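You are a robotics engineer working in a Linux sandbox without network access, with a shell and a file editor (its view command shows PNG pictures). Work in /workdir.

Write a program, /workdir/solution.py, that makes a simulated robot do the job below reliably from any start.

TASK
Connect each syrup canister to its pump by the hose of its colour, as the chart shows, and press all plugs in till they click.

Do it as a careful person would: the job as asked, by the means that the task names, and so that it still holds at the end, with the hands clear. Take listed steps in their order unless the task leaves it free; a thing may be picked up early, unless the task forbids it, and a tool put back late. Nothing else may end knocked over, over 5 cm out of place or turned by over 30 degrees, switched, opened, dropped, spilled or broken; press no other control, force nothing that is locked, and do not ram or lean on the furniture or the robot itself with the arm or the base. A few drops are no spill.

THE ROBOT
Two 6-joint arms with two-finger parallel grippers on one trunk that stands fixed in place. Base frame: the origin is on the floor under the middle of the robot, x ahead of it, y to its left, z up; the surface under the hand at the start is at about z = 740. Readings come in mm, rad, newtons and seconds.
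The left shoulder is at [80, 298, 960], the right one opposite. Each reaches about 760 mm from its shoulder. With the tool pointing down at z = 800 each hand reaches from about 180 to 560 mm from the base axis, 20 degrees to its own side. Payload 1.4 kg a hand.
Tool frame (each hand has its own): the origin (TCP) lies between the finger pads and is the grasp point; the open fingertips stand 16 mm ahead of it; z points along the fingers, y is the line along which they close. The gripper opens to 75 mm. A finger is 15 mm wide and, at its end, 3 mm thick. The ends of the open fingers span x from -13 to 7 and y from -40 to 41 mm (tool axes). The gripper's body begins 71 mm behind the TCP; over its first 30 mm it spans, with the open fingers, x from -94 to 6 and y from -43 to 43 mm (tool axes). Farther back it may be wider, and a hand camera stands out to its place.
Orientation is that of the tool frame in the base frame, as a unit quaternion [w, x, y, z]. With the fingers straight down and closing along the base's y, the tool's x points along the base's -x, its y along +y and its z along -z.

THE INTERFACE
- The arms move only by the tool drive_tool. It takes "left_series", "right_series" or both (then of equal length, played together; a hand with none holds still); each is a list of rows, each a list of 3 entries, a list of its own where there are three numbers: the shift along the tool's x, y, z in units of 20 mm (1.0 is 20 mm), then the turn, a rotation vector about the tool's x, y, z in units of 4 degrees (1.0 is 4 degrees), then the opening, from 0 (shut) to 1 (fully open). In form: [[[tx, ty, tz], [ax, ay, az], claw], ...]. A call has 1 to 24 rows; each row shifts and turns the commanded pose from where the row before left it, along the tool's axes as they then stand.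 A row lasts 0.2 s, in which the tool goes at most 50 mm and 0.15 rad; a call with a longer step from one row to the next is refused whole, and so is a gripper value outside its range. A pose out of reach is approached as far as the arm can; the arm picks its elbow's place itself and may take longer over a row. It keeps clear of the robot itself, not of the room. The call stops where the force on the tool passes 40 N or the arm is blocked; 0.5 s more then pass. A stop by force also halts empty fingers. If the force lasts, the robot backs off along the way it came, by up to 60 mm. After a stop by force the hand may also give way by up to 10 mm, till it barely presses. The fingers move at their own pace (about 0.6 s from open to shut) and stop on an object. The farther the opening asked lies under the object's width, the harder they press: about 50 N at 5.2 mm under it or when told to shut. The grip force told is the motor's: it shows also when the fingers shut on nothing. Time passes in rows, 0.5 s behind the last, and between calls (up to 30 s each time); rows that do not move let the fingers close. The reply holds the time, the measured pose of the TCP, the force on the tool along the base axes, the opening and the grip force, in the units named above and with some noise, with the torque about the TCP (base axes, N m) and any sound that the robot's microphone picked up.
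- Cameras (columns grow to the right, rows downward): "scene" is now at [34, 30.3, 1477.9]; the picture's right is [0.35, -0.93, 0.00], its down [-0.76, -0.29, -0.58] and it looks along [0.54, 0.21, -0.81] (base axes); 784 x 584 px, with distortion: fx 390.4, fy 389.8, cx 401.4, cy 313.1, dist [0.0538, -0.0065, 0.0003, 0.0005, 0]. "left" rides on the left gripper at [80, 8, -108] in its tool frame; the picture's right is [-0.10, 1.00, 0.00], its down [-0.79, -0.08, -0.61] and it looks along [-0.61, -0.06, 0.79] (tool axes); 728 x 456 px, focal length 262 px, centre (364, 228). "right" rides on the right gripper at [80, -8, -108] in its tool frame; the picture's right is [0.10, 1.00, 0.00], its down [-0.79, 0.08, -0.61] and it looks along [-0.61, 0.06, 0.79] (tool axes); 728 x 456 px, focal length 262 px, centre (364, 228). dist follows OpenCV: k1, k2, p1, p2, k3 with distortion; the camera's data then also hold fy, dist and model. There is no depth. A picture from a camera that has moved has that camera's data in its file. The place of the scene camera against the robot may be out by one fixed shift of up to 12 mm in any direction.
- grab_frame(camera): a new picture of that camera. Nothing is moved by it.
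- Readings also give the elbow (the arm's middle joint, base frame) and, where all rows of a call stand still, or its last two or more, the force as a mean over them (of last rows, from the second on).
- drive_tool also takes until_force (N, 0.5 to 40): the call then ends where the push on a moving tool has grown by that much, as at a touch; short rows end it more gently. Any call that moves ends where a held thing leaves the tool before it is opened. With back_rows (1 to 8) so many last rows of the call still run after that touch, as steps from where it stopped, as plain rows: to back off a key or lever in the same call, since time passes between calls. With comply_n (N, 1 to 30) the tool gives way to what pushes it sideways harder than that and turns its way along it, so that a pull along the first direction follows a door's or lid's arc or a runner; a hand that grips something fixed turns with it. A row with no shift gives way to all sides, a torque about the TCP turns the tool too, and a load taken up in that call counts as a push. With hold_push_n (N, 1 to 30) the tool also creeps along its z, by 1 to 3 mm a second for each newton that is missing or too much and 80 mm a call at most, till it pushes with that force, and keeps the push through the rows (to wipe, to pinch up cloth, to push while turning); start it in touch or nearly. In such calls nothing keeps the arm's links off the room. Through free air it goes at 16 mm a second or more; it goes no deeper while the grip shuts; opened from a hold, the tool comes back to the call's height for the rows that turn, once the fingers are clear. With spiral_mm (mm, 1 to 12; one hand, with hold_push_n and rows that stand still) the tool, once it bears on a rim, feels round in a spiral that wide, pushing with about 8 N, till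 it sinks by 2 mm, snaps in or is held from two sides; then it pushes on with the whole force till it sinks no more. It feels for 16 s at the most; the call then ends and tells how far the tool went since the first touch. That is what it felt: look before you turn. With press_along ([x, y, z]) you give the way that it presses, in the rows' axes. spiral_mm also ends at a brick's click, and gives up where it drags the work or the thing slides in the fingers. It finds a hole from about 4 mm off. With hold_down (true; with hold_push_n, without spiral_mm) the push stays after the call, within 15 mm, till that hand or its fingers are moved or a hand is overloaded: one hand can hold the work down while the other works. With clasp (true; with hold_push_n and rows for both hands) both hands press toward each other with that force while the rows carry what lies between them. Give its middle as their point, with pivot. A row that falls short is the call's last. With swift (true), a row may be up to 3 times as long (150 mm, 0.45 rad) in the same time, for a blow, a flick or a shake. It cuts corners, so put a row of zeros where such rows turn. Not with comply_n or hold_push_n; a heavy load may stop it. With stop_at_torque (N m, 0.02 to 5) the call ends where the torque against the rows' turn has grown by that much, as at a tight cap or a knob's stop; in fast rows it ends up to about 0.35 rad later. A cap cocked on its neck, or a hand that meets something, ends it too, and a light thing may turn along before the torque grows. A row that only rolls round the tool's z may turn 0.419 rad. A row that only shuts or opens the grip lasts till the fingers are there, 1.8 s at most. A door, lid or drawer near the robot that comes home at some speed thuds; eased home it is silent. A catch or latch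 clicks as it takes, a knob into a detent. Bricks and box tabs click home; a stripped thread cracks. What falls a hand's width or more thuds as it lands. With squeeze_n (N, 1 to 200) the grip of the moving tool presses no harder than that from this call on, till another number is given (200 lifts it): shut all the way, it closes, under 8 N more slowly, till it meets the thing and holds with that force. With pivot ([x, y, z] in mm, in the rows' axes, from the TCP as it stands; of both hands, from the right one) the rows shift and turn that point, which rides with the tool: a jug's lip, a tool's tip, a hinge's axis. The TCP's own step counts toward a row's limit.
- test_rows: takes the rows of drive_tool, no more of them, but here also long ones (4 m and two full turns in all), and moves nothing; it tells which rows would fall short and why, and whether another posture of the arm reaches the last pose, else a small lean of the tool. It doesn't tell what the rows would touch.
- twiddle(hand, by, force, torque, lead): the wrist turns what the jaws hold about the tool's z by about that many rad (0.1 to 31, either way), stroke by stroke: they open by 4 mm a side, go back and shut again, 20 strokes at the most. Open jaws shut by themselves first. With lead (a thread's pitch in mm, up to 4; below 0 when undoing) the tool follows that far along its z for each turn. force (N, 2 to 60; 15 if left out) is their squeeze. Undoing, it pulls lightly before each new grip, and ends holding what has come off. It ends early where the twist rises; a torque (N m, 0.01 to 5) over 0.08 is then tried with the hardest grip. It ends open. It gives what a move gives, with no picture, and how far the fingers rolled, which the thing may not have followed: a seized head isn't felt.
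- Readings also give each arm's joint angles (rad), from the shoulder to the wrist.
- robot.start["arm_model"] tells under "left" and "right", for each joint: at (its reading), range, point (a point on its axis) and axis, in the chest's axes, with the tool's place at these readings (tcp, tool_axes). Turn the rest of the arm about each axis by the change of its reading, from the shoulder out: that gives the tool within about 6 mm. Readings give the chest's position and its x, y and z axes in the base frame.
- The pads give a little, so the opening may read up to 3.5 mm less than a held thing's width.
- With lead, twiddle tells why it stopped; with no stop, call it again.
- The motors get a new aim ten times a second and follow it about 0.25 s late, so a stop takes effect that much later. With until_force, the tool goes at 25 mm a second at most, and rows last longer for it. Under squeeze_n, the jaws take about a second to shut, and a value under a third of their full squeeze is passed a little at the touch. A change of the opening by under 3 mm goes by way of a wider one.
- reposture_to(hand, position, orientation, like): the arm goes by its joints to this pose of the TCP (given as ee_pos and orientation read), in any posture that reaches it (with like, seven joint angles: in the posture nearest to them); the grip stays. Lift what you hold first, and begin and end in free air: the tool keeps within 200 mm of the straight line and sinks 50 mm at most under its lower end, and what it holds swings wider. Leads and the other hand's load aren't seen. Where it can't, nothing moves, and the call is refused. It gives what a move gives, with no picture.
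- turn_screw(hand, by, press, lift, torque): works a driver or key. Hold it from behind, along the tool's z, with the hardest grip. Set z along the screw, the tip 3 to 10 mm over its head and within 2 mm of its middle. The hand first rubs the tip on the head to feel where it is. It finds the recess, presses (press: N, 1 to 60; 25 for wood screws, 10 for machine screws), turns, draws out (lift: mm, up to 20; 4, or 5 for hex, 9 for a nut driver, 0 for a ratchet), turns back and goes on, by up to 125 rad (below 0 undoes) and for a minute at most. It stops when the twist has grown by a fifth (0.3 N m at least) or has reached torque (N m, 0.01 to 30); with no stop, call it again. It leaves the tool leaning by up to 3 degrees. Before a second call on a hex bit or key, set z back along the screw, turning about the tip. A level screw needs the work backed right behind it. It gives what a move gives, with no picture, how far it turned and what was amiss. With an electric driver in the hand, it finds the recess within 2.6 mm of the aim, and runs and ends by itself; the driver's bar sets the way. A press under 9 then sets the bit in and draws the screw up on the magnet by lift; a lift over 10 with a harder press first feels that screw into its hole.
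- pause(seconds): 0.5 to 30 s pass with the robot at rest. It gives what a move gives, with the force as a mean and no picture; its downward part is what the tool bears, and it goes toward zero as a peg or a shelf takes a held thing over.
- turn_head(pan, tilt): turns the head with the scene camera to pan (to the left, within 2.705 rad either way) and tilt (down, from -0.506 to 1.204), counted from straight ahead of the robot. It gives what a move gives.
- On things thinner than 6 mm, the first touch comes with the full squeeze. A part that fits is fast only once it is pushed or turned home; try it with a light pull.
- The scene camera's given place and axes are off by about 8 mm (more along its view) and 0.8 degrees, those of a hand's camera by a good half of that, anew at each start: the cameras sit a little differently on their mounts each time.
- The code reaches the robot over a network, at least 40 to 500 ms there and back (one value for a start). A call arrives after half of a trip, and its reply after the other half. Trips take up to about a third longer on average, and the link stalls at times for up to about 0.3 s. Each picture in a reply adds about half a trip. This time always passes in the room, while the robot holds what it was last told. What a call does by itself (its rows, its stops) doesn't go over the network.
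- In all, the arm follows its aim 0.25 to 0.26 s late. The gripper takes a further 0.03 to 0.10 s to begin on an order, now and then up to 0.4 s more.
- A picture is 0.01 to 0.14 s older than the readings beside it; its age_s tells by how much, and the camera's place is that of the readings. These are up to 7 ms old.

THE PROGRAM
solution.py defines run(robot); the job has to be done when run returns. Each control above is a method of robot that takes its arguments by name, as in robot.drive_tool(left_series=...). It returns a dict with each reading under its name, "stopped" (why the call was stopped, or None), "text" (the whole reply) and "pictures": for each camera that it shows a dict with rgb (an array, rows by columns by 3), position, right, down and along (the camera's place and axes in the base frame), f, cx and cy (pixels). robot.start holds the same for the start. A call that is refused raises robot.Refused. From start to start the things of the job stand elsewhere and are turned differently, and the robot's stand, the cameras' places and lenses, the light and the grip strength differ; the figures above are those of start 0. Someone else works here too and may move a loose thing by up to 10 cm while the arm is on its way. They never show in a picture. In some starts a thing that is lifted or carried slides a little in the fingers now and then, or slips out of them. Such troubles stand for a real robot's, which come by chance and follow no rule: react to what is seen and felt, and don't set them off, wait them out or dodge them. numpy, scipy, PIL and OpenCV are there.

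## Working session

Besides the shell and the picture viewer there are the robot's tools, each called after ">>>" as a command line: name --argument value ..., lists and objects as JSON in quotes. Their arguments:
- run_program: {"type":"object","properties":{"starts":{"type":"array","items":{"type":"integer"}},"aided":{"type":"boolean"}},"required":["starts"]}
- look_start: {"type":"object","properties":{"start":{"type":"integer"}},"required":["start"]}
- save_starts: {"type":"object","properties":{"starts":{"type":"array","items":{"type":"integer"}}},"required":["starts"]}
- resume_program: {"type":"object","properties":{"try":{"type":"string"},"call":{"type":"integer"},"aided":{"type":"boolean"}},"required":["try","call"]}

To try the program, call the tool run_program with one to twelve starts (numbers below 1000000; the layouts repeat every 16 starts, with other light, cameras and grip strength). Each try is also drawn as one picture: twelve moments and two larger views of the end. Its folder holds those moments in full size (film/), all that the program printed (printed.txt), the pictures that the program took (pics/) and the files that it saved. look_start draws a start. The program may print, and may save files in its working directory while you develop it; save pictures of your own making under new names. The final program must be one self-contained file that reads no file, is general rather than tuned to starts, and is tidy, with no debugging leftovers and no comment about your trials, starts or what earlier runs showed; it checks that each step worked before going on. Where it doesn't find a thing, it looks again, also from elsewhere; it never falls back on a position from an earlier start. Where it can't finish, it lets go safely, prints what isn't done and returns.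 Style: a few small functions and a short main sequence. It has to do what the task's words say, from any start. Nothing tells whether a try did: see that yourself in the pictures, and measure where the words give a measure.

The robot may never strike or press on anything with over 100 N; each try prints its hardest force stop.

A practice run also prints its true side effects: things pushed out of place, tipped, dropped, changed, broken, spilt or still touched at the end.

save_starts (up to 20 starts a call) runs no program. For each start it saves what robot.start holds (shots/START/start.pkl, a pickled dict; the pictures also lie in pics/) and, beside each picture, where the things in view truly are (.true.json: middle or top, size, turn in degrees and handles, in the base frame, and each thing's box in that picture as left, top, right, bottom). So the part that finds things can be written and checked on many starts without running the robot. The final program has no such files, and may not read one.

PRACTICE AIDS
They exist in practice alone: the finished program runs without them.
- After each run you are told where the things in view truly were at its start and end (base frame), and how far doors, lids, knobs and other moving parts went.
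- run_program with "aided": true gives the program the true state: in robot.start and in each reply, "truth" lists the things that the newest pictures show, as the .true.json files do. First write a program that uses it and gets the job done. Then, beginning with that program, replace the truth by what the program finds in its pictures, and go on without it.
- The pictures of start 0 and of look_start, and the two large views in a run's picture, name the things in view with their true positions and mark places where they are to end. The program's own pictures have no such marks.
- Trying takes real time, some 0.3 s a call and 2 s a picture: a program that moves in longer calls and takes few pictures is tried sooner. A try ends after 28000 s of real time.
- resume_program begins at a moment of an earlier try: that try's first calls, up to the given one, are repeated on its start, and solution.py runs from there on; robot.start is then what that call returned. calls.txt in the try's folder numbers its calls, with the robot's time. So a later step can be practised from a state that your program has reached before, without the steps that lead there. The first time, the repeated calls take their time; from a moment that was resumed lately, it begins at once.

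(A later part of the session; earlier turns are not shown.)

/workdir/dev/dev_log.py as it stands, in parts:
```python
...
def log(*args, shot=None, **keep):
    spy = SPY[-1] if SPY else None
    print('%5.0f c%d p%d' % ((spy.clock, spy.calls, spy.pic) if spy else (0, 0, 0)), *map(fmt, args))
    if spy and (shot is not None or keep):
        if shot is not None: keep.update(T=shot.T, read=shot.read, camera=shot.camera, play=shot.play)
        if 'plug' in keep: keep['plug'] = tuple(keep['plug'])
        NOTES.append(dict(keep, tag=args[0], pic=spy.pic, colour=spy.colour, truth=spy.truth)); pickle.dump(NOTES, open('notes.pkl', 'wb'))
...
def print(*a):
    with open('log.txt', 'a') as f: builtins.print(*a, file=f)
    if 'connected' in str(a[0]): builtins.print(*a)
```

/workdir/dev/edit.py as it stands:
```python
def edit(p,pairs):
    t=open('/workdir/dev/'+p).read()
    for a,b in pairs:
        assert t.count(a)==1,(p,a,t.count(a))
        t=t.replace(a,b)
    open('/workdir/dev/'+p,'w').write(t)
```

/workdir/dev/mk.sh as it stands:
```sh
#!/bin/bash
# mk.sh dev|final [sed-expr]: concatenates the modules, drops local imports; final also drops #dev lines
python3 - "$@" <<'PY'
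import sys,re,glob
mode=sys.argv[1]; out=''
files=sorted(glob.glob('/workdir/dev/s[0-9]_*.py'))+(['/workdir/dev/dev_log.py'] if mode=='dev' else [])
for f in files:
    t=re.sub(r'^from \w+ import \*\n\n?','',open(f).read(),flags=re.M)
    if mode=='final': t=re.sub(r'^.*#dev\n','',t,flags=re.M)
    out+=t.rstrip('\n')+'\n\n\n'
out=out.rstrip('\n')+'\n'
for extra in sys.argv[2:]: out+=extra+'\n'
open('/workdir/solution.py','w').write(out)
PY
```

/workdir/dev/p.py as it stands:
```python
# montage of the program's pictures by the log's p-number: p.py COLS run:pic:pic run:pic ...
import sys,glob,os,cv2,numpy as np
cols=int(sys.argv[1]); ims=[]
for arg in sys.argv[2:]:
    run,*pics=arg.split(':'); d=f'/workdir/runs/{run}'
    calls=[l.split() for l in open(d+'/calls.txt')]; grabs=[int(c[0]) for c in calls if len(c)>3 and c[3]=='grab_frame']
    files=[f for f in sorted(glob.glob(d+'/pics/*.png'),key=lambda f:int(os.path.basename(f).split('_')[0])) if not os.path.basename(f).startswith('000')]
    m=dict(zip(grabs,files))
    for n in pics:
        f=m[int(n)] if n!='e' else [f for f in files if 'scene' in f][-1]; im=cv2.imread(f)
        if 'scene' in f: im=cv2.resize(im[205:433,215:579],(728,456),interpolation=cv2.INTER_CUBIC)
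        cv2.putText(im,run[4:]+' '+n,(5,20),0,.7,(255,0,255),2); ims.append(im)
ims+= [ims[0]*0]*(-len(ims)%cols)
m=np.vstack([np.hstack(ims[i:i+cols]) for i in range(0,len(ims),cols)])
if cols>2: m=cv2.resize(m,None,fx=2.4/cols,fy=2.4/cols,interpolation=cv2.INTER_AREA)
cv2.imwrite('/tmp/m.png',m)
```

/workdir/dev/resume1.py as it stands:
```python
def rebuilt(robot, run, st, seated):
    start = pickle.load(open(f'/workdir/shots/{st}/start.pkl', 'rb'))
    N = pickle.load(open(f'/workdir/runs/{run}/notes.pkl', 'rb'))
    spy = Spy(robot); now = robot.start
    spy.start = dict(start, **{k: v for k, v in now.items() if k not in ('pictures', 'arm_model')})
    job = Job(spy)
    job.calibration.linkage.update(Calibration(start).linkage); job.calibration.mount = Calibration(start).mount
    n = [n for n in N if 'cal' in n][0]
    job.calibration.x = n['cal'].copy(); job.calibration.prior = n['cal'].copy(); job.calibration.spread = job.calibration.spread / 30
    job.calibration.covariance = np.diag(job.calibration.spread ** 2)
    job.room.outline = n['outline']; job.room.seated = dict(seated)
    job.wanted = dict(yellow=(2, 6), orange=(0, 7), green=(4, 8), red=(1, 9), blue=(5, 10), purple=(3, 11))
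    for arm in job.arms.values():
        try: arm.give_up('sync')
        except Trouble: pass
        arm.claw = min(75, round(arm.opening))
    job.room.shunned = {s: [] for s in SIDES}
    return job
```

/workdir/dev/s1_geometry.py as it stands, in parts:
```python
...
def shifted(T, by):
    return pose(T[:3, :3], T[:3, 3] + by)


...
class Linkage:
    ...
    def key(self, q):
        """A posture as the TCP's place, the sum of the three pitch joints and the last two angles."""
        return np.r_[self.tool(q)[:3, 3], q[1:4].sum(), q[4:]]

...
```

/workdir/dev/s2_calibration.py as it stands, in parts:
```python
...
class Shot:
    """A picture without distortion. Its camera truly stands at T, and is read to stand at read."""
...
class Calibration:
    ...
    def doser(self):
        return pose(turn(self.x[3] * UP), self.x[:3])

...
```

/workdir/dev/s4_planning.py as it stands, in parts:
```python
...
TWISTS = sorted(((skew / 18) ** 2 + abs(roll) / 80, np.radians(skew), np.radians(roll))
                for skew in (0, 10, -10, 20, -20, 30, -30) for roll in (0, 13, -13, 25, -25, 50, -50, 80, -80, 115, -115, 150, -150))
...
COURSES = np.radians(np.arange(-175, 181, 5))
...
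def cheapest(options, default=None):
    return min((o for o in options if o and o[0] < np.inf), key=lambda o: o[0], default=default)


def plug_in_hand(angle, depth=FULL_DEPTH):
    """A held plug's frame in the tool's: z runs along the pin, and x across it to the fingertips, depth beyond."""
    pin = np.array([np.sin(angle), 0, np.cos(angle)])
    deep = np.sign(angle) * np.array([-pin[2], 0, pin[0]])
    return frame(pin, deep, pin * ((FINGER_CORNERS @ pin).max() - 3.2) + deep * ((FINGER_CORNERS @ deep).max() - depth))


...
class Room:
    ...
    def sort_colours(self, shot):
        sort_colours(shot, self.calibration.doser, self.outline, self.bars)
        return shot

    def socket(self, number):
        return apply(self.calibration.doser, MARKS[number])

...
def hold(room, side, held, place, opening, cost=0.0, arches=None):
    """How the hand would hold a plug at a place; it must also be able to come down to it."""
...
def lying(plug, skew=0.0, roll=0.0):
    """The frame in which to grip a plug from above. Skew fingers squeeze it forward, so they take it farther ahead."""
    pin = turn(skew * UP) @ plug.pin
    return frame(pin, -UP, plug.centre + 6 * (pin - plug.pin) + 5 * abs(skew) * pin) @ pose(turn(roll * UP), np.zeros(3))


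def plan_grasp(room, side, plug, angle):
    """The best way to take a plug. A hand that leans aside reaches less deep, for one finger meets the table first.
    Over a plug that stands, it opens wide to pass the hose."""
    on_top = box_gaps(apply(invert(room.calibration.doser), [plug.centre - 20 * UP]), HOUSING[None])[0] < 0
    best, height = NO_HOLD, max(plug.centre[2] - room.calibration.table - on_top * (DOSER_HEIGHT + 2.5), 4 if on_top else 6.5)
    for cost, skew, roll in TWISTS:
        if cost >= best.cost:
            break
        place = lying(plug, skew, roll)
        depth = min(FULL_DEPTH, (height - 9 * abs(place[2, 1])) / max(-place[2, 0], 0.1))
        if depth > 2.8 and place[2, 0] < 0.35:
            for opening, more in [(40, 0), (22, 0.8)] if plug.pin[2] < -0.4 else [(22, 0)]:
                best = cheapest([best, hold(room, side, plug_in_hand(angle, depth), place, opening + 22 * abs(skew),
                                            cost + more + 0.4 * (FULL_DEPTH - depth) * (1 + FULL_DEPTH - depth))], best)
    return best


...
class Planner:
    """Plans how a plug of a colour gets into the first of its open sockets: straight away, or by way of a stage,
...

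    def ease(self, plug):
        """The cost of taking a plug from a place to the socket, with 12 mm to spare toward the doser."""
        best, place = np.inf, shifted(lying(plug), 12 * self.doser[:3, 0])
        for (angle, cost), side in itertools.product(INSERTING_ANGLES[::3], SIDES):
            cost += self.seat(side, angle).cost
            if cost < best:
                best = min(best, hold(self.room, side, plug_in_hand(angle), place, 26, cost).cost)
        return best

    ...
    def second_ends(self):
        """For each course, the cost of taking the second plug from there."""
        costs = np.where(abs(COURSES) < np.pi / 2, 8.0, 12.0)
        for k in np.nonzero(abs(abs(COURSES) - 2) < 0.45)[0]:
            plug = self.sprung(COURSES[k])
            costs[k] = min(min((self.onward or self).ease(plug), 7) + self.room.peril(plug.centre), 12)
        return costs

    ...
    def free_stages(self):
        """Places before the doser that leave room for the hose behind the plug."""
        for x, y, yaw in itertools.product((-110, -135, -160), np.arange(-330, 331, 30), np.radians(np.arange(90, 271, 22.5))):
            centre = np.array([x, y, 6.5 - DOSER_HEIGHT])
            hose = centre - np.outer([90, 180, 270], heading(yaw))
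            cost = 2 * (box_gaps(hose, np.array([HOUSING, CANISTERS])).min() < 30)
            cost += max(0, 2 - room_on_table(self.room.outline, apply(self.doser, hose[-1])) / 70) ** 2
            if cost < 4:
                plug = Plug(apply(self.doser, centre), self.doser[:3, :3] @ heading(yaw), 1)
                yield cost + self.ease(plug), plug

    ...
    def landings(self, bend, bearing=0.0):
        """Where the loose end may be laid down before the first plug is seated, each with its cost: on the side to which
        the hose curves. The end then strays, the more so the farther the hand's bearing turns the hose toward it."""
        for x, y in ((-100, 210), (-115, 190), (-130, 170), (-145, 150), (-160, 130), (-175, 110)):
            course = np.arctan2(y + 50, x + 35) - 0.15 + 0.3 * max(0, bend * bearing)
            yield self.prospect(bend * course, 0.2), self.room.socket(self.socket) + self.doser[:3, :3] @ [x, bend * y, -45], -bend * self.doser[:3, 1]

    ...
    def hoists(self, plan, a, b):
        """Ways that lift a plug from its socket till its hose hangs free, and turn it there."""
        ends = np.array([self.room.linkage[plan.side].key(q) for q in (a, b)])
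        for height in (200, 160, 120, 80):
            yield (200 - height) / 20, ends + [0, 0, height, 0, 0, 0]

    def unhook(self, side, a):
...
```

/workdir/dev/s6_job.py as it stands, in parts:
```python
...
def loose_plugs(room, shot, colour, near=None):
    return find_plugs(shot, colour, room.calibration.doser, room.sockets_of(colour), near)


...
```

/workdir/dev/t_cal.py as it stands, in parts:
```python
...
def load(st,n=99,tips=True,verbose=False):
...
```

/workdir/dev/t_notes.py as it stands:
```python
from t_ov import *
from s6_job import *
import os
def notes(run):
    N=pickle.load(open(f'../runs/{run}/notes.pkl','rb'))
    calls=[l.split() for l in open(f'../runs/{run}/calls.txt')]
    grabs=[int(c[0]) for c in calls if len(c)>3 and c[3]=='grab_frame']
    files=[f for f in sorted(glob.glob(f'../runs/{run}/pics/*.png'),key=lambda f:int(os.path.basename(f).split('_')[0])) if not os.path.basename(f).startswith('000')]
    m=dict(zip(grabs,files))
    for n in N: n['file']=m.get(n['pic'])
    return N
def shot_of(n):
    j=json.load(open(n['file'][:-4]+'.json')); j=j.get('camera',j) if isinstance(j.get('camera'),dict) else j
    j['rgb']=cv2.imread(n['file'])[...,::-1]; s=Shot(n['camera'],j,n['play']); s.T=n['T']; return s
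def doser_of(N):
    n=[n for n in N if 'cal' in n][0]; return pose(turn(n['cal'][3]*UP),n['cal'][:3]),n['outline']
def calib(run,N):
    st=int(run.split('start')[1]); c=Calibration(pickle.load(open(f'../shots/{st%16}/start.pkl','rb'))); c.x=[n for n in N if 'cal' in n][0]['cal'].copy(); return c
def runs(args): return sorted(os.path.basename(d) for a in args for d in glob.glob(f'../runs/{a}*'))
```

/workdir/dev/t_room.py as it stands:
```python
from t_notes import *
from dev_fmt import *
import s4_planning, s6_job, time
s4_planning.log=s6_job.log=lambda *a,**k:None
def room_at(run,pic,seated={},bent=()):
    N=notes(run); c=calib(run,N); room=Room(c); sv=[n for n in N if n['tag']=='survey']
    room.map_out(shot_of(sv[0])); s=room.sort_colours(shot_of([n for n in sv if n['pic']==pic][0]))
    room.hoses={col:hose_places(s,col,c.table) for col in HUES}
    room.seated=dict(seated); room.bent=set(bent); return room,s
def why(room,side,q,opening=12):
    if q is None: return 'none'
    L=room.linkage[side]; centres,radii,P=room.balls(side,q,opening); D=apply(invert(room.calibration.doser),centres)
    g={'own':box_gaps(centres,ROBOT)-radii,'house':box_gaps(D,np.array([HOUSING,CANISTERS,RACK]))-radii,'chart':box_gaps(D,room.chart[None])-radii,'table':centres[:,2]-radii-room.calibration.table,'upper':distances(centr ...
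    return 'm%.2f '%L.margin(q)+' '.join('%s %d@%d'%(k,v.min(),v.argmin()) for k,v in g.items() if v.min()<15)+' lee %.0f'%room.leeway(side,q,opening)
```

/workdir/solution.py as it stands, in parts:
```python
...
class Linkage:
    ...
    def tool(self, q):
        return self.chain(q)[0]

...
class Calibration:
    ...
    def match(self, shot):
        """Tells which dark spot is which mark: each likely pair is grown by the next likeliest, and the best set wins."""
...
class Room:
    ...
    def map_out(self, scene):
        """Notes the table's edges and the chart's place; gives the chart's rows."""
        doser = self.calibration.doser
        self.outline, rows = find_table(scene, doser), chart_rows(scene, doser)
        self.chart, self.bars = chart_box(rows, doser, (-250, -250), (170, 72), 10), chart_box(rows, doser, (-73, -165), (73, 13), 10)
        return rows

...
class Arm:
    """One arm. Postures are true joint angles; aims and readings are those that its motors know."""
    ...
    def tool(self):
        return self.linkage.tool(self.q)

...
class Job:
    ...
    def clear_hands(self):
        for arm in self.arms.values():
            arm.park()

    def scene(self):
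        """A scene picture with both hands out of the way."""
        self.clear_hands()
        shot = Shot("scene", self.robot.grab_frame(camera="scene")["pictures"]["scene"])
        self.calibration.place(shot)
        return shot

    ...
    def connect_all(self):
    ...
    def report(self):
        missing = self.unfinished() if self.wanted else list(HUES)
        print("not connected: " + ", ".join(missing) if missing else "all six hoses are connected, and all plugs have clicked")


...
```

```bash
cd /workdir/dev; cat > e1.py <<'E'
from edit import edit
edit('s4_planning.py',[
('''def plan_grasp(room, side, plug, angle):''','''def plan_grasp(room, side, plug, angle, twists=TWISTS):'''),
('''    for cost, skew, roll in TWISTS:''','''    for cost, skew, roll in twists:'''),
('''    def ease(self, plug):
        """The cost of taking a plug from a place to the socket, with 12 mm to spare toward the doser."""
        best, place = np.inf, shifted(lying(plug), 12 * self.doser[:3, 0])
''','''    def ease(self, plug, twists):
        """A quick figure for the cost of taking a plug from a place to the socket."""
        best = np.inf
'''),
('''best = min(best, hold(self.room, side, plug_in_hand(angle), place, 26, cost).cost)''','''best = min(best, cost + plan_grasp(self.room, side, plug, angle, twists).cost)'''),
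('''.ease(plug), 7)''','''.ease(plug, TWISTS[:11]), 7)'''),
('''yield cost + self.ease(plug), plug''','''yield cost + self.ease(plug._replace(centre=plug.centre + 14 * self.doser[:3, 0]), TWISTS[:1]), plug'''),
('''        """Places before the doser that leave room for the hose behind the plug."""''','''        """Places before the doser with some room to spare, also for the hose behind the plug."""'''),
])
E
python3 e1.py; cat > t_n2.py <<'E'
from t_room import *
W=dict(yellow=(2, 6), orange=(0, 7), green=(4, 8), red=(1, 9), blue=(5, 10), purple=(3, 11))
for run,pic in (('025_start21',49),('025_start25',47),('024_start24',None),('024_start26',None)):
    room,s=room_at(run,pic or [n['pic'] for n in notes(run) if n['tag']=='survey'][0]); print(run,room.outline.round(2).tolist())
    for col in W:
        pl=Planner(room,col,list(W[col])); t=time.time(); c=pl.second_ends; k=(abs(abs(COURSES)-2)<.45)
        print(col[:3],' '.join('%4.1f'%x for x in c[k&(COURSES<0)][::-1]),'|',' '.join('%4.1f'%x for x in c[k&(COURSES>0)]),[round(cheapest(pl.landings(b))[0],1) for b in (-1,1)],round(time.time()-t,1))
E
python3 t_n2.py | sed 's/np.float64//g'
```

```text
025_start21 [[-0.02, -1.0, 698.32], [0.97, -0.23, 8.3], [1.0, -0.01, -129.74], [0.0, 1.0, 550.0], [-1.0, 0.02, 808.84]]
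yel  0.1  0.1  0.1  0.1  0.1  0.3  0.8  9.8 12.0 12.0 12.0 |  0.0  0.0  0.0  0.0  0.0  0.2  0.3  4.8 11.8 12.0 12.0 [0.4, 0.2] 0.7
ora  7.0  7.0  7.0  7.0  1.3  0.3  0.5  9.6 12.0 12.0 12.0 |  0.5  0.3  0.3  0.2  0.2  0.0  0.5  4.4 11.6 12.0 12.0 [3.7, 0.4] 1.1
gre  0.0  0.0  0.0  0.0  0.0  0.2  0.9 10.0 12.0 12.0 12.0 |  7.0  7.0  7.0  7.0  1.3  0.3  0.3  5.8 12.0 12.0 12.0 [0.3, 3.1] 1.3
red  7.0  7.0  7.0  7.0  1.3  0.3  0.6  9.7 12.0 12.0 12.0 |  0.2  0.2  0.1  0.0  0.0  0.0  0.2  3.4 11.7 12.0 12.0 [3.7, 0.2] 1.0
blu  0.0  0.0  0.0  0.0  0.0  0.2  1.0 10.1 12.0 12.0 12.0 |  7.0  7.0  7.0  7.0  1.3  0.3  0.3  6.5 12.0 12.0 12.0 [0.3, 3.2] 1.3
pur  0.0  0.0  0.0  0.0  0.0  0.2  0.8  9.9 12.0 12.0 12.0 |  0.0  0.0  0.0  0.0  0.0  0.2  0.3  5.2 11.9 12.0 12.0 [0.3, 0.2] 1.3
025_start25 [[0.0, -1.0, 785.0], [0.97, -0.25, 16.03], [1.0, 0.04, -165.35], [-0.02, 1.0, 457.92], [-1.0, 0.03, 819.38], [-1.0, 0.0, 815.0], [-0.93, -0.37, 1038.97]]
yel  2.4  2.4  2.4  2.4  2.4  2.5  3.1 11.7 12.0 12.0 12.0 |  0.4  0.3  0.2  0.2  0.1  0.0  0.3  4.2 12.0 12.0 12.0 [2.6, 0.4] 0.6
ora  7.0  7.0  7.0  7.0  1.5  0.5  0.7  9.2 12.0 12.0 12.0 |  7.0  2.0  1.3  0.8  0.5  0.4  0.3  2.7  6.5 12.0 12.0 [3.7, 1.0] 1.0
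gre  0.0  0.0  0.0  0.0  0.0  0.2  1.1  9.1 12.0 12.0 12.0 |  7.0  7.0  7.0  7.0  1.3  0.3  0.3  4.9 12.0 12.0 12.0 [0.3, 3.0] 1.0
red  7.0  7.0  7.0  7.0  1.3  0.3  0.6  9.0 12.0 12.0 12.0 |  1.1  0.7  0.5  0.3  0.3  0.2  0.4  3.8 12.0 12.0 12.0 [3.6, 0.6] 1.2
blu  0.0  0.0  0.0  0.0  0.0  0.2  1.3  9.2 12.0 12.0 12.0 |  7.0  7.0  7.0  7.0  1.3  0.3  0.3  5.1 12.0 12.0 12.0 [0.3, 3.0] 1.4
pur  0.0  0.0  0.0  0.0  0.0  0.2  0.9  9.1 12.0 12.0 12.0 |  0.2  0.1  0.0  0.0  0.0  0.0  0.2  4.0 12.0 12.0 12.0 [0.3, 0.2] 1.1
024_start24 [[-1.0, 0.0, 880.0], [-0.98, -0.18, 970.45], [0.0, -1.0, 640.0], [1.0, 0.0, -182.58], [-0.01, 1.0, 601.32]]
yel  0.0  0.0  0.0  0.0  0.0  0.0  0.0  0.0  0.2  1.5 11.1 |  0.0  0.0  0.0  0.0  0.0  0.0  0.0  0.2  0.4  2.7 11.4 [0.0, 0.0] 0.6
ora  7.0  7.0  7.0  7.0  0.6  0.0  0.0  0.1  0.2  1.4 11.2 |  0.2  0.1  0.0  0.0  0.0  0.0  0.0  0.2  0.4  2.6 11.5 [0.8, 0.0] 0.7
gre  0.0  0.0  0.0  0.0  0.0  0.0  0.0  0.2  0.3  2.2 10.9 |  7.0  7.0  7.0  7.0  0.6  0.0  0.0  0.1  0.3  1.8 11.3 [0.0, 0.8] 0.9
red  7.0  7.0  7.0  7.0  0.6  0.0  0.0  0.0  0.2  1.4 11.1 |  0.0  0.0  0.0  0.0  0.0  0.0  0.0  0.2  0.4  2.9 11.5 [0.8, 0.0] 1.0
blu  0.0  0.0  0.0  0.0  0.0  0.0  0.0  0.2  0.3  2.3 10.9 |  7.0  7.0  7.0  7.0  0.6  0.0  0.0  0.1  0.3  1.5 11.2 [0.0, 0.8] 0.6
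pur  0.0  0.0  0.0  0.0  0.0  0.0  0.0  0.1  0.2  1.9 11.0 |  0.0  0.0  0.0  0.0  0.0  0.0  0.0  0.2  0.4  2.3 11.4 [0.0, 0.0] 0.5
024_start26 [[-1.0, 0.04, 921.56], [-1.0, -0.01, 919.62], [-1.0, -0.08, 973.49], [0.0, -1.0, 895.0], [0.74, -0.68, 391.0], [0.94, -0.34, 59.53], [1.0, 0.01, -220.27], [-0.01, 1.0, 353.25]]
yel  0.9  0.8  0.4  0.3  0.2  0.2  0.0  0.0  0.0  1.1  3.3 |  0.7  0.4  0.3  0.3  0.2  0.1  0.0  0.0  0.0  0.8  2.8 [0.2, 0.1] 0.4
ora  7.0  7.0  7.0  7.0  0.6  0.0  0.0  0.0  0.0  1.0  3.2 |  7.0  1.9  1.2  0.7  0.4  0.3  0.3  0.2  0.1  0.8  2.8 [0.5, 0.4] 0.4
gre  7.0  2.0  1.2  0.7  0.4  0.3  0.3  0.2  0.2  1.5  4.4 |  7.0  7.0  7.0  7.0  0.6  0.0  0.0  0.0  0.0  1.0  3.2 [0.4, 0.5] 0.5
red  7.0  7.0  7.0  7.0  0.6  0.0  0.0  0.0  0.0  1.1  3.3 |  1.6  0.9  0.6  0.3  0.3  0.2  0.2  0.0  0.0  0.8  2.8 [0.5, 0.2] 0.4
blu  0.2  0.2  0.2  0.2  0.2  0.2  0.2  0.2  0.3  1.4  3.6 |  7.0  7.0  7.0  7.0  0.6  0.0  0.0  0.0  0.0  1.0  3.2 [0.3, 0.5] 0.6
pur  0.0  0.0  0.0  0.0  0.0  0.0  0.0  0.0  0.0  1.1  3.3 |  0.6  0.4  0.2  0.2  0.0  0.0  0.0  0.0  0.0  0.8  2.9 [0.0, 0.1] 0.5
```

```bash
cd /workdir/dev; cat > resume2.py <<'E'
def run(robot):
    job = rebuilt(robot, RUN, int(RUN.split('start')[1]) % 16, SEATED)
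    def learn(shot):
        job.calibration.match(shot); job.calibration.place(shot); return True
    job.calibration.learn = learn
    outline = job.room.outline; job.room.map_out(job.scene()); job.room.outline = outline
    job.wanted = {c: job.wanted[c] for c in ONLY}
    log('chart', cal=job.calibration.x.copy(), outline=outline)
    if MISSES: job.misses[ONLY[0]] = 3
    job.connect_all(); job.clear_hands(); job.report()
_follow = Arm.follow
def follow(self, path, pace=40.0):
    if WATCH and pace == 28 and path:
        z = [self.linkage.tool(q)[2, 3] for q in path]; top = [i for i in range(len(z)) if z[i] > max(z) - 8]
        for a, b in zip([0, top[0], top[-1]], [top[0], top[-1], len(path) - 1]):
            _follow(self, path[a:b + 1], pace); self.robot.grab_frame(camera='scene'); log('watch', self.tool[:3, 3])
    else: _follow(self, path, pace)
Arm.follow = follow
E
cat > res.sh <<'E'
#!/bin/bash
# res.sh RUN PIC COLOURS STEPS [MISSES WATCH]
cd /workdir/dev; S=$(grep " p$2 survey" ../runs/$1/log.txt | head -1 | sed 's/.*survey //; s/} .*/}/')
./mk.sh dev "MOST_STEPS=$4" "RUN='$1'; SEATED=$S; ONLY='$3'.split(','); MISSES=${5:-0}; WATCH=${6:-0}"; cat resume1.py resume2.py >> ../solution.py; echo $S
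E
chmod +x res.sh; ./res.sh 025_start21 313 orange 5 0 1
```

```text
{3: 'purple', 11: 'purple', 4: 'green', 8: 'green', 0: 'orange'}
```

>>> resume_program --try "025_start21" --call 313 --aided true

```text
start 21: the program ran to its end; ended at 917 s after 72 calls; force stops 0; side effects: none; picture: runs/028_start21/film.png
truly, at the start (base frame, mm): yellow hose middle [318.0, 426.0, 743.0]; yellow hose plug middle [176.0, 386.0, 746.0], turned -90.0 degrees; yellow hose plug middle [462.0, 389.0, 746.0], turned -90.0 degrees; orange hose middle [405.0, -350.0, 743.0]; orange hose plug middle [261.0, -316.0, 746.0], turned -88.0 degrees; orange hose plug middle [545.0, -305.0, 746.0], turned -88.0 degrees; green hose middle [454.0, -214.0, 743.0]; green hose plug middle [306.0, -211.0, 746.0], turned -76.0 degrees; green hose plug middle [582.0, -141.0, 746.0], turned -76.0 degrees; red hose middle [395.0, 495.0, 743.0]; red hose plug middle [250.0, 465.0, 746.0], turned -93.0 degrees; red hose plug middle [535.0, 447.0, 746.0], turned -93.0 degrees; blue hose middle [336.0, 377.0, 743.0]; blue hose plug middle [198.0, 325.0, 746.0], turned -85.0 degrees; blue hose plug middle [482.0, 352.0, 746.0], turned -85.0 degrees; purple hose middle [379.0, -224.0, 750.0]
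truly, at the end (base frame, mm): yellow hose middle [318.0, 426.0, 743.0]; yellow hose plug middle [176.0, 387.0, 746.0], turned -90.0 degrees; yellow hose plug middle [462.0, 389.0, 746.0], turned -90.0 degrees; orange hose middle [422.0, 204.0, 878.0]; orange hose plug middle [355.0, 210.0, 808.0], turned 141.0 degrees; orange hose plug middle [446.0, 154.0, 873.0], turned -14.0 degrees; green hose middle [440.0, 29.0, 881.0]; green hose plug middle [355.0, -14.0, 808.0], turned -22.0 degrees; green hose plug middle [445.0, 98.0, 873.0], turned 21.0 degrees; red hose middle [395.0, 495.0, 743.0]; red hose plug middle [250.0, 465.0, 746.0], turned -93.0 degrees; red hose plug middle [535.0, 447.0, 746.0], turned -93.0 degrees; blue hose middle [328.0, 389.0, 743.0]; blue hose plug middle [175.0, 372.0, 746.0], turned -102.0 degrees; blue hose plug middle [479.0, 352.0, 746.0], turned -84.0 degrees; purple hose middle [440.0, -11.0, 886.0]
all six hoses are connected, and all plugs have clicked
```

```bash
cd /workdir; cut -c1-200 runs/028_start21/log.txt
```

```text
  744 c3 p3 chart
  744 c4 p4 survey {3: 'purple', 11: 'purple', 4: 'green', 8: 'green', 0: 'orange'} set()
  744 c4 p4 candidate orange Plug([146.6  74.1 745.8] yaw -133 dip 1 q 0.66) None 1.8 0
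  744 c4 p4 candidate orange Plug([291.  159.8 798.5] yaw 37 dip -1 q 0.61) Plan(direct left a55 cost 4.1 g 4.1 open 34 roll -25 s 0.0 goal [436. 150.] dir -1) 0.0 0
  744 c4 p4 candidate orange Plug([295.5 158.7 745.8] yaw 33 dip -1 q 0.59) None 0.0 0
  744 c4 p4 CHOSEN orange 7 Plan(direct left a55 cost 4.1 g 4.1 open 34 roll -25 s 0.0 goal [436. 150.] dir -1)
          truth left [([355.0, 210.0, 808.0], -113.0, 1), ([135.0, 60.0, 863.0], 121.0, 81)]
  758 c6 p6 side view None Plug([295.6 158.9 794.3] yaw 38 dip 0 q 0.17)
no orange plug lies where one was expected
          truth scene [([355.0, 210.0, 808.0], -113.0, 1), ([135.0, 60.0, 863.0], 121.0, 81)]
  766 c9 p9 survey {3: 'purple', 11: 'purple', 4: 'green', 8: 'green', 0: 'orange'} set()
  766 c9 p9 candidate orange Plug([146.7  74.  745.8] yaw -133 dip 1 q 0.66) None 1.8 0
  766 c9 p9 candidate orange Plug([295.6 158.8 745.8] yaw 33 dip -1 q 0.58) None 0.0 0
          truth left [([355.0, 210.0, 808.0], -113.0, 1), ([135.0, 60.0, 863.0], 121.0, 81)]
  787 c14 p12 candidate orange Plug([ 89.8 -77.7 752.3] yaw -152 dip -32 q 0.80) None 12.8 0
  787 c14 p12 candidate orange Plug([132.1 -31.2 755.2] yaw 5 dip 43 q 0.74) None 3.6 0
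  787 c14 p12 candidate orange Plug([112.9 -49.2 756.5] yaw 5 dip 49 q 0.72) None 7.1 0
  787 c14 p12 candidate orange Plug([146.3  -8.5 756.7] yaw 17 dip 50 q 0.65) None 1.8 0
          truth right [([355.0, 210.0, 808.0], -113.0, 1), ([135.0, 60.0, 863.0], 121.0, 81)]
  810 c18 p16 UNPLUG orange 0 -146 Plan(direct left a55 cost 3.3 g 0.4 open 26 roll 0 s 0.5 goal [346. 207.] dir -61) 49.0
  826 c26 p16 gripped 12.5
          !! drive_tool None ['heard: pop']
  828 c27 p16 pull 0 21.862318817215396 12.5 [0.7, 0.9, -1.3]
  839 c30 p16 landing 0 [ -6.  11. 256.] 8.6
          truth scene [([211.0, 150.0, 1361.0], -174.0, 33), ([113.0, 205.0, 1133.0], -12.0, 31)]
  842 c32 p32 watch [ 196.79  153.16 1365.98]
          truth scene [([211.0, 150.0, 1361.0], -174.0, 33), ([119.0, 201.0, 1131.0], -11.0, 32)]
  844 c34 p34 watch [ 196.91  153.35 1365.99]
          truth scene [([355.0, 212.0, 855.0], 142.0, 2), ([269.0, 360.0, 748.0], -17.0, 74)]
  850 c36 p36 watch [341.37 216.84 864.21]
          truth left [([355.0, 212.0, 855.0], 142.0, 2), ([269.0, 360.0, 748.0], -17.0, 74)]
  850 c37 p37 hover [2 1] [-0.76 -0.29 -0.01] -0.25
  854 c39 p37 probe [2. 0.] [ 2.61 -2.16 -8.45]
  857 c40 p37 press 5 [ 2.58 -0.84  7.69] [-1.3, 1.7, 8.2] False
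          !! drive_tool None ['heard: snap']
  858 c41 p37 press 9 [ 3.02 -0.85 13.02] [-3.6, 2.6, 10.7] True
  859 c42 p37 SEATED orange 0
          truth scene [([355.0, 210.0, 808.0], 142.0, 2), ([252.0, 381.0, 748.0], -10.0, 73)]
  869 c46 p46 survey {3: 'purple', 11: 'purple', 4: 'green', 8: 'green', 0: 'orange'} set()
  869 c46 p46 candidate orange Plug([248.6 382.7 745.9] yaw -154 dip 2 q 0.84) Plan(direct left a55 cost 0.2 g 0.2 open 22 roll 0 s 0.0 goal [436. 150.] dir -1) 7.4 0
  869 c46 p46 CHOSEN orange 7 Plan(direct left a55 cost 0.2 g 0.2 open 22 roll 0 s 0.0 goal [436. 150.] dir -1)
          truth left [([355.0, 210.0, 808.0], 142.0, 2), ([252.0, 381.0, 748.0], -10.0, 73)]
  875 c48 p48 side view Plug([243.4 375.4 745.8] yaw -172 dip 1 q 0.89) Plug([243.9 377.2 747.9] yaw -159 dip 17 q 0.87)
  875 c48 p48 revised Plan(direct left a55 cost 0.0 g 0.0 open 22 roll 0 s 0.0 goal [436. 150.] dir -1)
          truth left [([355.0, 210.0, 808.0], 142.0, 2), ([252.0, 381.0, 748.0], -10.0, 73)]
  878 c50 p50 top view Plug([243.7 378.7 749.1] yaw -158 dip 20 q 0.87)
  878 c50 p50 revised Plan(direct left a55 cost 0.0 g 0.0 open 22 roll 0 s 0.0 goal [436. 150.] dir -1)
  878 c50 p50 landing -1 [-172.  205.   84.] 6.5
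  885 c54 p50 down [ 0.3   0.36 -2.05]
  886 c55 p50 shut 11.9 [-0.08 -0.14 -2.4 ]
  888 c56 p50 landing -1 [-154.  170.   84.] 6.3
          truth scene [([355.0, 210.0, 808.0], 142.0, 2), ([281.0, 325.0, 940.0], -32.0, 72)]
  890 c58 p58 watch [280.89 322.06 953.35]
          truth scene [([355.0, 210.0, 808.0], 141.0, 0), ([443.0, 156.0, 944.0], -14.0, 3)]
  894 c60 p60 watch [425.64 151.15 954.42]
          truth scene [([355.0, 210.0, 808.0], 141.0, 0), ([444.0, 155.0, 917.0], -14.0, 3)]
  896 c62 p62 watch [426.14 151.02 926.2 ]
          truth left [([355.0, 210.0, 808.0], 141.0, 0), ([444.0, 155.0, 917.0], -14.0, 3)]
  896 c63 p63 hover [ 9  7  6 10] [-0.5   0.01  0.28] 0.75
  901 c65 p63 probe [2. 0.] [ 2.1  -0.77 -8.54]
  904 c66 p63 press 5 [2.41 0.04 7.15] [-1.4, 1.0, 6.3] False
          !! drive_tool None ['heard: snap']
  905 c67 p63 press 9 [ 2.49  0.28 12.13] [-3.5, 1.1, 10.4] True
  907 c68 p63 SEATED orange 7
          truth scene [([355.0, 210.0, 808.0], 141.0, 0), ([446.0, 154.0, 873.0], -14.0, 2)]
  916 c72 p72 survey {3: 'purple', 11: 'purple', 4: 'green', 8: 'green', 0: 'orange', 7: 'orange'} set()
all six hoses are connected, and all plugs have clicked
```

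```bash
cd /workdir/dev; cat > e1.py <<'E'
from edit import edit
edit('s4_planning.py',[
('''        ends = np.array([self.room.linkage[plan.side].key(q) for q in (a, b)])
        for height in (200, 160, 120, 80):
            yield (200 - height) / 20, ends + [0, 0, height, 0, 0, 0]
''','''        for height in (340, 280, 220, 160):
            keys = np.array([self.room.linkage[plan.side].key(q) for q in (a, b)])
            keys[:, 2] = np.maximum(keys[:, 2], self.room.calibration.table + height)
            yield (340 - height) / 30, keys
'''),
])
E
python3 e1.py; python3 ev.py 016_start9 | cut -c1-200; python3 p.py 2 025_start25:76:190:194:81; grep -n "def shot_of" -A3 t_notes.py; cat > t_n3.py <<'E'
from t_room import *
run='025_start25'; room,s=room_at(run,47); c=room.calibration
calls=[l.split() for l in open(f'../runs/{run}/calls.txt')]; grabs=[int(x[0]) for x in calls if len(x)>3 and x[3]=='grab_frame']
files=[f for f in sorted(glob.glob(f'../runs/{run}/pics/*.png'),key=lambda f:int(os.path.basename(f).split('_')[0])) if not os.path.basename(f).startswith('000')]
m=dict(zip(grabs,files))
for pic in (76,190):
    f=m[pic]; j=json.load(open(f[:-4]+'.json')); j=j.get('camera',j) if isinstance(j.get('camera'),dict) else j
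    j['rgb']=cv2.imread(f)[...,::-1]; sh=Shot('left',j); c.place(sh); room.sort_colours(sh); pl=Planner(room,'blue',[5,10])
    for plug in loose_plugs(room,sh,'blue'): print(pic,fmt(plug),fmt(pl.best(plug)))
E
python3 t_n3.py
```

```text
===== 016_start9
113s p48 green 4 [239 -7 745] yaw 163 dip 1 q 0.85 direct right a60 2.3 g 1.7 roll -13 dir 30 o12.5 h64 m8 out-0.25 probes 1 F9 OK
166s p74 green 8 [ 264 -150 754] yaw -128 dip 41 q 0.85 direct left a55 0.5 g 0.5 roll -0 dir 0 o11.9 h90 m5 out0.75 probes 1 F9 OK
213s p99 purple 3 [ 206 -157 746 ] yaw 177 dip 4 q 0.84 direct right a60 0.6 g 0.0 roll 0 dir -15 o11.7 h114 m4 out-1.0 probes 3 F13 OK
276s p132 purple 11 [ 331 -131 755] yaw -112 dip 49 q 0.84 direct left a60 1.1 g 0.6 roll 16 dir -0 o12.9 h148 m1 out-1.0 probes 4 F11 OK
356s p180 red 1 [224 557 745] yaw -173 dip 1 q 0.87 direct left a55 0.6 g 0.3 roll 0 dir 45 o12.0 h192 m4 out2.0 probes 1 F9 OK
 -> !! drive_tool None ["left hand out of reach, approached as far as the arm can: row 5 (row 5: the arm would meet the robot's body; short by 5.0 mm and 0.017 rad)"]
 -> the left arm was stopped: left hand out of reach, approached as far as the arm can: row 5 (row 5: the arm would meet the robot's body; short by 5.0 mm and 0.017 rad)
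402s p202 red 9 [217 495 754] yaw 126 dip 42 q 0.87 direct left a55 1.1 g 0.0 roll 0 dir -15 o12.7 h216 m2 out-0.75 probes 1 F11 OK
444s p226 orange 0 [ 273 -281 745 ] yaw -166 dip 2 q 0.85 direct right a60 0.8 g 0.0 roll 0 dir 30 o11.8 h239 m1 out0.25 probes 1 F13 OK
500s p251 orange 7 [213 98 754] yaw -105 dip 45 q 0.85 direct left a50 3.5 g 2.8 roll -9 dir -30 o12.4 h265 m3 out0.0 probes 1 F9 OK
563s p288 yellow 2 [165 454 745] yaw -177 dip 3 q 0.85 direct left a55 2.4 g 1.4 roll 0 dir 45 o12.0  -> the left arm finds no free way
 -> the yellow plug is laid down again
609s p310 yellow 2 [ 212 -159 748] yaw -134 dip 22 q 0.83 direct right a60 0.6 g 0.0 roll 0 dir 15 o12.6 h322 m3 out0.25 probes 1 F16 OK
665s p335 yellow 6 [246 442 757 ] yaw 121 dip 58 q 0.86 direct left a55 0.6 g 0.1 roll -0 dir -45 o12.3 h350 m1 out-0.25 probes 1 F11 OK
706s p360 blue 5 SHORT [-0.47 0.53 2.34 0.76 1.13 0.18] [-0.45 0.62 2.34 0.  -> the left arm fell 29 mm short
725s p369 blue 5  -> !! drive_tool stopped in row 3 (left hand): the force on the tool passed its limit at 40 N (the readings are from after the stop); the commanded pose is now the measured 
 -> the left arm was stopped: stopped in row 3 (left hand): the force on the tool passed its limit at 40 N (the readings are from after the stop); the commanded pose is now t
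744s p378 blue 5  -> !! drive_tool stopped in row 2 (left hand): the force on the tool passed its limit at 43 N (the readings are from after the stop); the commanded pose is now the measured 
 -> the left arm was stopped: stopped in row 2 (left hand): the force on the tool passed its limit at 43 N (the readings are from after the stop); the commanded pose is now t
769s p393 blue 5  -> the left arm was stopped: left hand out of reach, approached as far as the arm can: row 1 (row 1: the arm would meet the robot's body; short by 4.0 mm and 0.0 rad)
798s p410 blue 5  -> the left arm was stopped: left hand out of reach, approached as far as the arm can: row 2 (row 2: the arm would meet the robot's body; short by 4.0 mm and 0.0 rad)
832s p428 blue 5 SHORT [-0.56 0.66 2.27 0.84 0.99 -0.09] [-0.53 0.73 2.27 0.  -> the left arm fell 29 mm short
862s p441 blue 5 SHORT [-0.49 0.63 2.23 0.93 1.11 0.1 ] [-0.46 0.72 2.25 0.  -> the left arm fell 41 mm short
883s p450 blue 5  -> !! drive_tool stopped in row 1 (left hand): the force on the tool passed its limit at 40 N (the readings are from after the stop); the commanded pose is now the measured 
 -> the left arm was stopped: stopped in row 1 (left hand): the force on the tool passed its limit at 40 N (the readings are from after the stop); the commanded pose is now t
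915s p470 blue 5  -> !! drive_tool stopped in row 1 (left hand): the force on the tool passed its limit at 48 N (the readings are from after the stop); the commanded pose is now the measured 
 -> the left arm was stopped: stopped in row 1 (left hand): the force on the tool passed its limit at 48 N (the readings are from after the stop); the commanded pose is now t
935s p482 blue 5 SHORT [-0.49 0.54 2.36 0.72 1.06 0.27] [-0.46 0.61 2.37 0.  -> the left arm fell 30 mm short
958s p493 blue 5  -> !! drive_tool stopped in row 2 (left hand): the force on the tool passed its limit at 46 N (the readings are from after the stop); the commanded pose is now the measured 
 -> the left arm was stopped: stopped in row 2 (left hand): the force on the tool passed its limit at 46 N (the readings are from after the stop); the commanded pose is now t
982s p507 blue 5 [213 276 744] yaw -155 dip 1 q 0.85 STAGE left a75 9.7 g 4.2  roll 13  dir -112 o12.5 
1020s p528 blue 5 [328 625 744] yaw 76 dip -1 q 0.86 direct left a55 4.2 g 4.0 roll -0 dir 30 o11.8 h545 m6 out4.75 probes 1 F13 OK
1071s p556 blue 10 [ 288 -210 753] yaw -121 dip 42 q 0.86 direct right a55 1.1 g 0.0 roll 0 dir 15 o12.6 h569 m0 out1.5 probes 1 F11 OK
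 -> all six hoses are connected, and all plugs have clicked
12:def shot_of(n):
13-    j=json.load(open(n['file'][:-4]+'.json')); j=j.get('camera',j) if isinstance(j.get('camera'),dict) else j
14-    j['rgb']=cv2.imread(n['file'])[...,::-1]; s=Shot(n['camera'],j,n['play']); s.T=n['T']; return s
15-def doser_of(N):
76 Plug([473.  359.4 745.1] yaw 14 dip -1 q 0.92) None
76 Plug([211.3 285.1 744.7] yaw -155 dip 0 q 0.53) Plan(direct left a60 cost 5.7 g 5.1 open 34 roll 13 s 0.1 goal [346.  29.] dir 30)
190 Plug([450.1 354.3 744.9] yaw -154 dip 1 q 0.87) None
190 Plug([214.  286.4 744.7] yaw -153 dip 0 q 0.47) Plan(direct left a60 cost 5.4 g 4.8 open 34 roll 13 s 0.1 goal [346.  29.] dir 30)
```

View /tmp/m.png

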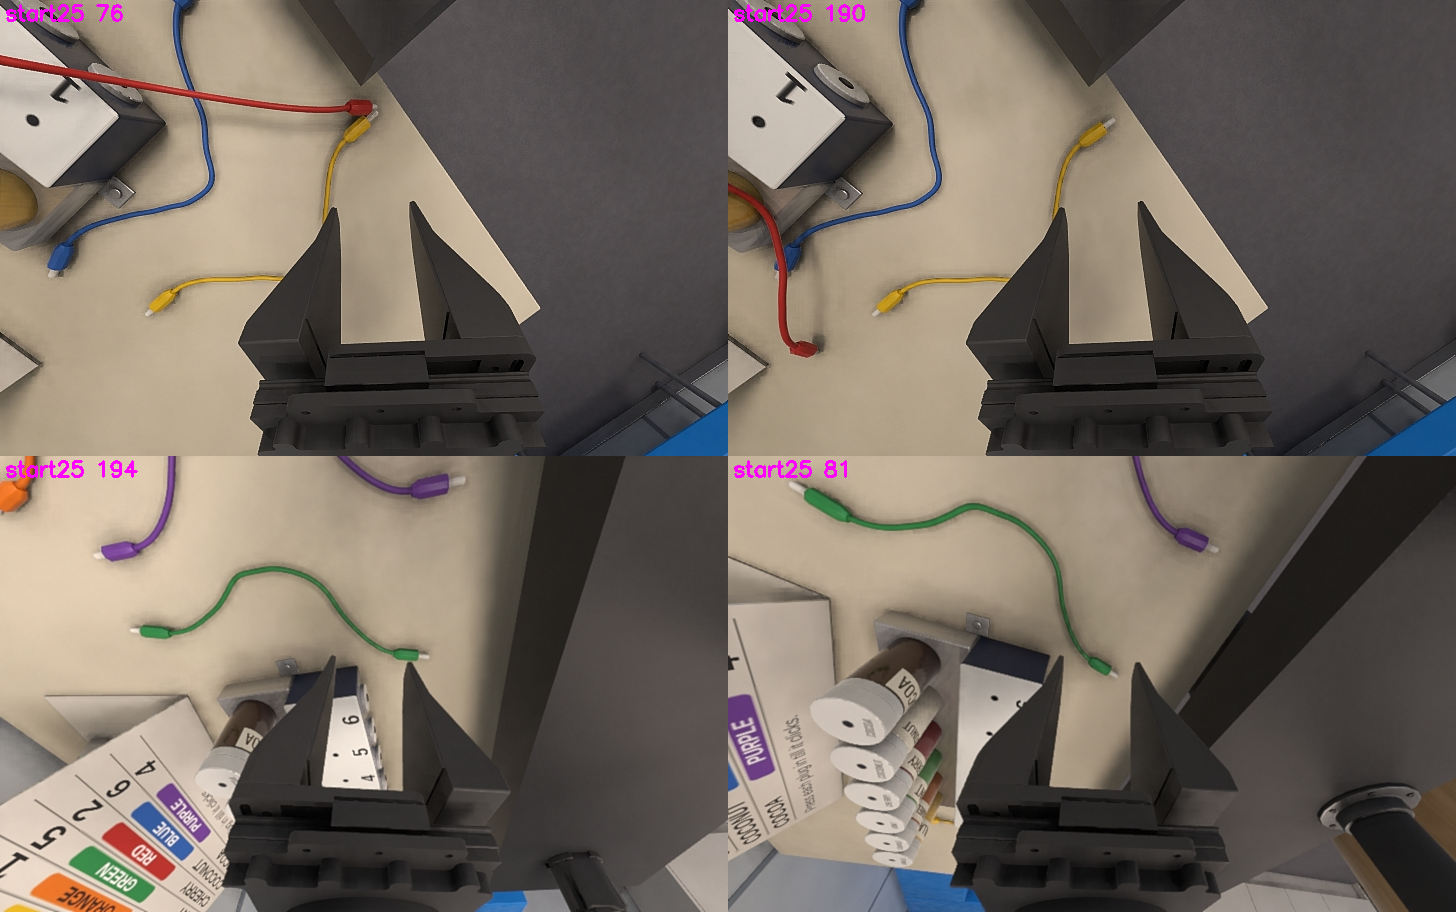

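```bash
cd /workdir; ls dev; wc -l dev/s*.py; cat dev/mk.sh
```

```text
ba.py
ba2.py
bak1
bak2
bak3
bak4
bak5
bak6
cal.pkl
cal1.py
cal2.py
cal3.py
colstat.py
dev_fmt.py
dev_log.py
e1.py
edit.py
ev.py
ex1.py
ex10.py
ex2.py
ex3.py
ex4.py
ex5.py
ex6.py
ex7.py
ex8.py
ex9.py
ex_common.py
kin.py
kin2.py
log.txt
m.py
mk.sh
mont.py
p.py
res.sh
resume1.py
resume2.py
s1_geometry.py
s2_calibration.py
s3_vision.py
s4_planning.py
s5_arm.py
s6_job.py
show.sh
t_blk.py
t_body.py
t_body2.py
t_body3.py
t_cal.py
t_cal2.py
t_cal3.py
t_cal4.py
t_chart0.py
t_chart1.py
t_chart2.py
t_dbg.py
t_dep.py
t_dip.py
t_dip2.py
t_dip3.py
t_entry.py
t_err.py
t_fun.py
t_held.py
t_job.py
t_land.py
t_land2.py
t_n.py
t_n2.py
t_n3.py
t_notes.py
t_out.py
t_ov.py
t_plan.py
t_pro.py
t_room.py
t_scene.py
t_seat.py
t_shape.py
t_sp.py
t_stage.py
t_steep.py
t_tight.py
t_tilt.py
t_tri.py
t_und.py
t_vis.py
tl.sh
   188 dev/s1_geometry.py
   253 dev/s2_calibration.py
   324 dev/s3_vision.py
   454 dev/s4_planning.py
   139 dev/s5_arm.py
   608 dev/s6_job.py
  1966 total
#!/bin/bash
# mk.sh dev|final [sed-expr]: concatenates the modules, drops local imports; final also drops #dev lines
python3 - "$@" <<'PY'
import sys,re,glob
mode=sys.argv[1]; out=''
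files=sorted(glob.glob('/workdir/dev/s[0-9]_*.py'))+(['/workdir/dev/dev_log.py'] if mode=='dev' else [])
for f in files:
    t=re.sub(r'^from \w+ import \*\n\n?','',open(f).read(),flags=re.M)
    if mode=='final': t=re.sub(r'^.*#dev\n','',t,flags=re.M)
    out+=t.rstrip('\n')+'\n\n\n'
out=out.rstrip('\n')+'\n'
for extra in sys.argv[2:]: out+=extra+'\n'
open('/workdir/solution.py','w').write(out)
PY
```

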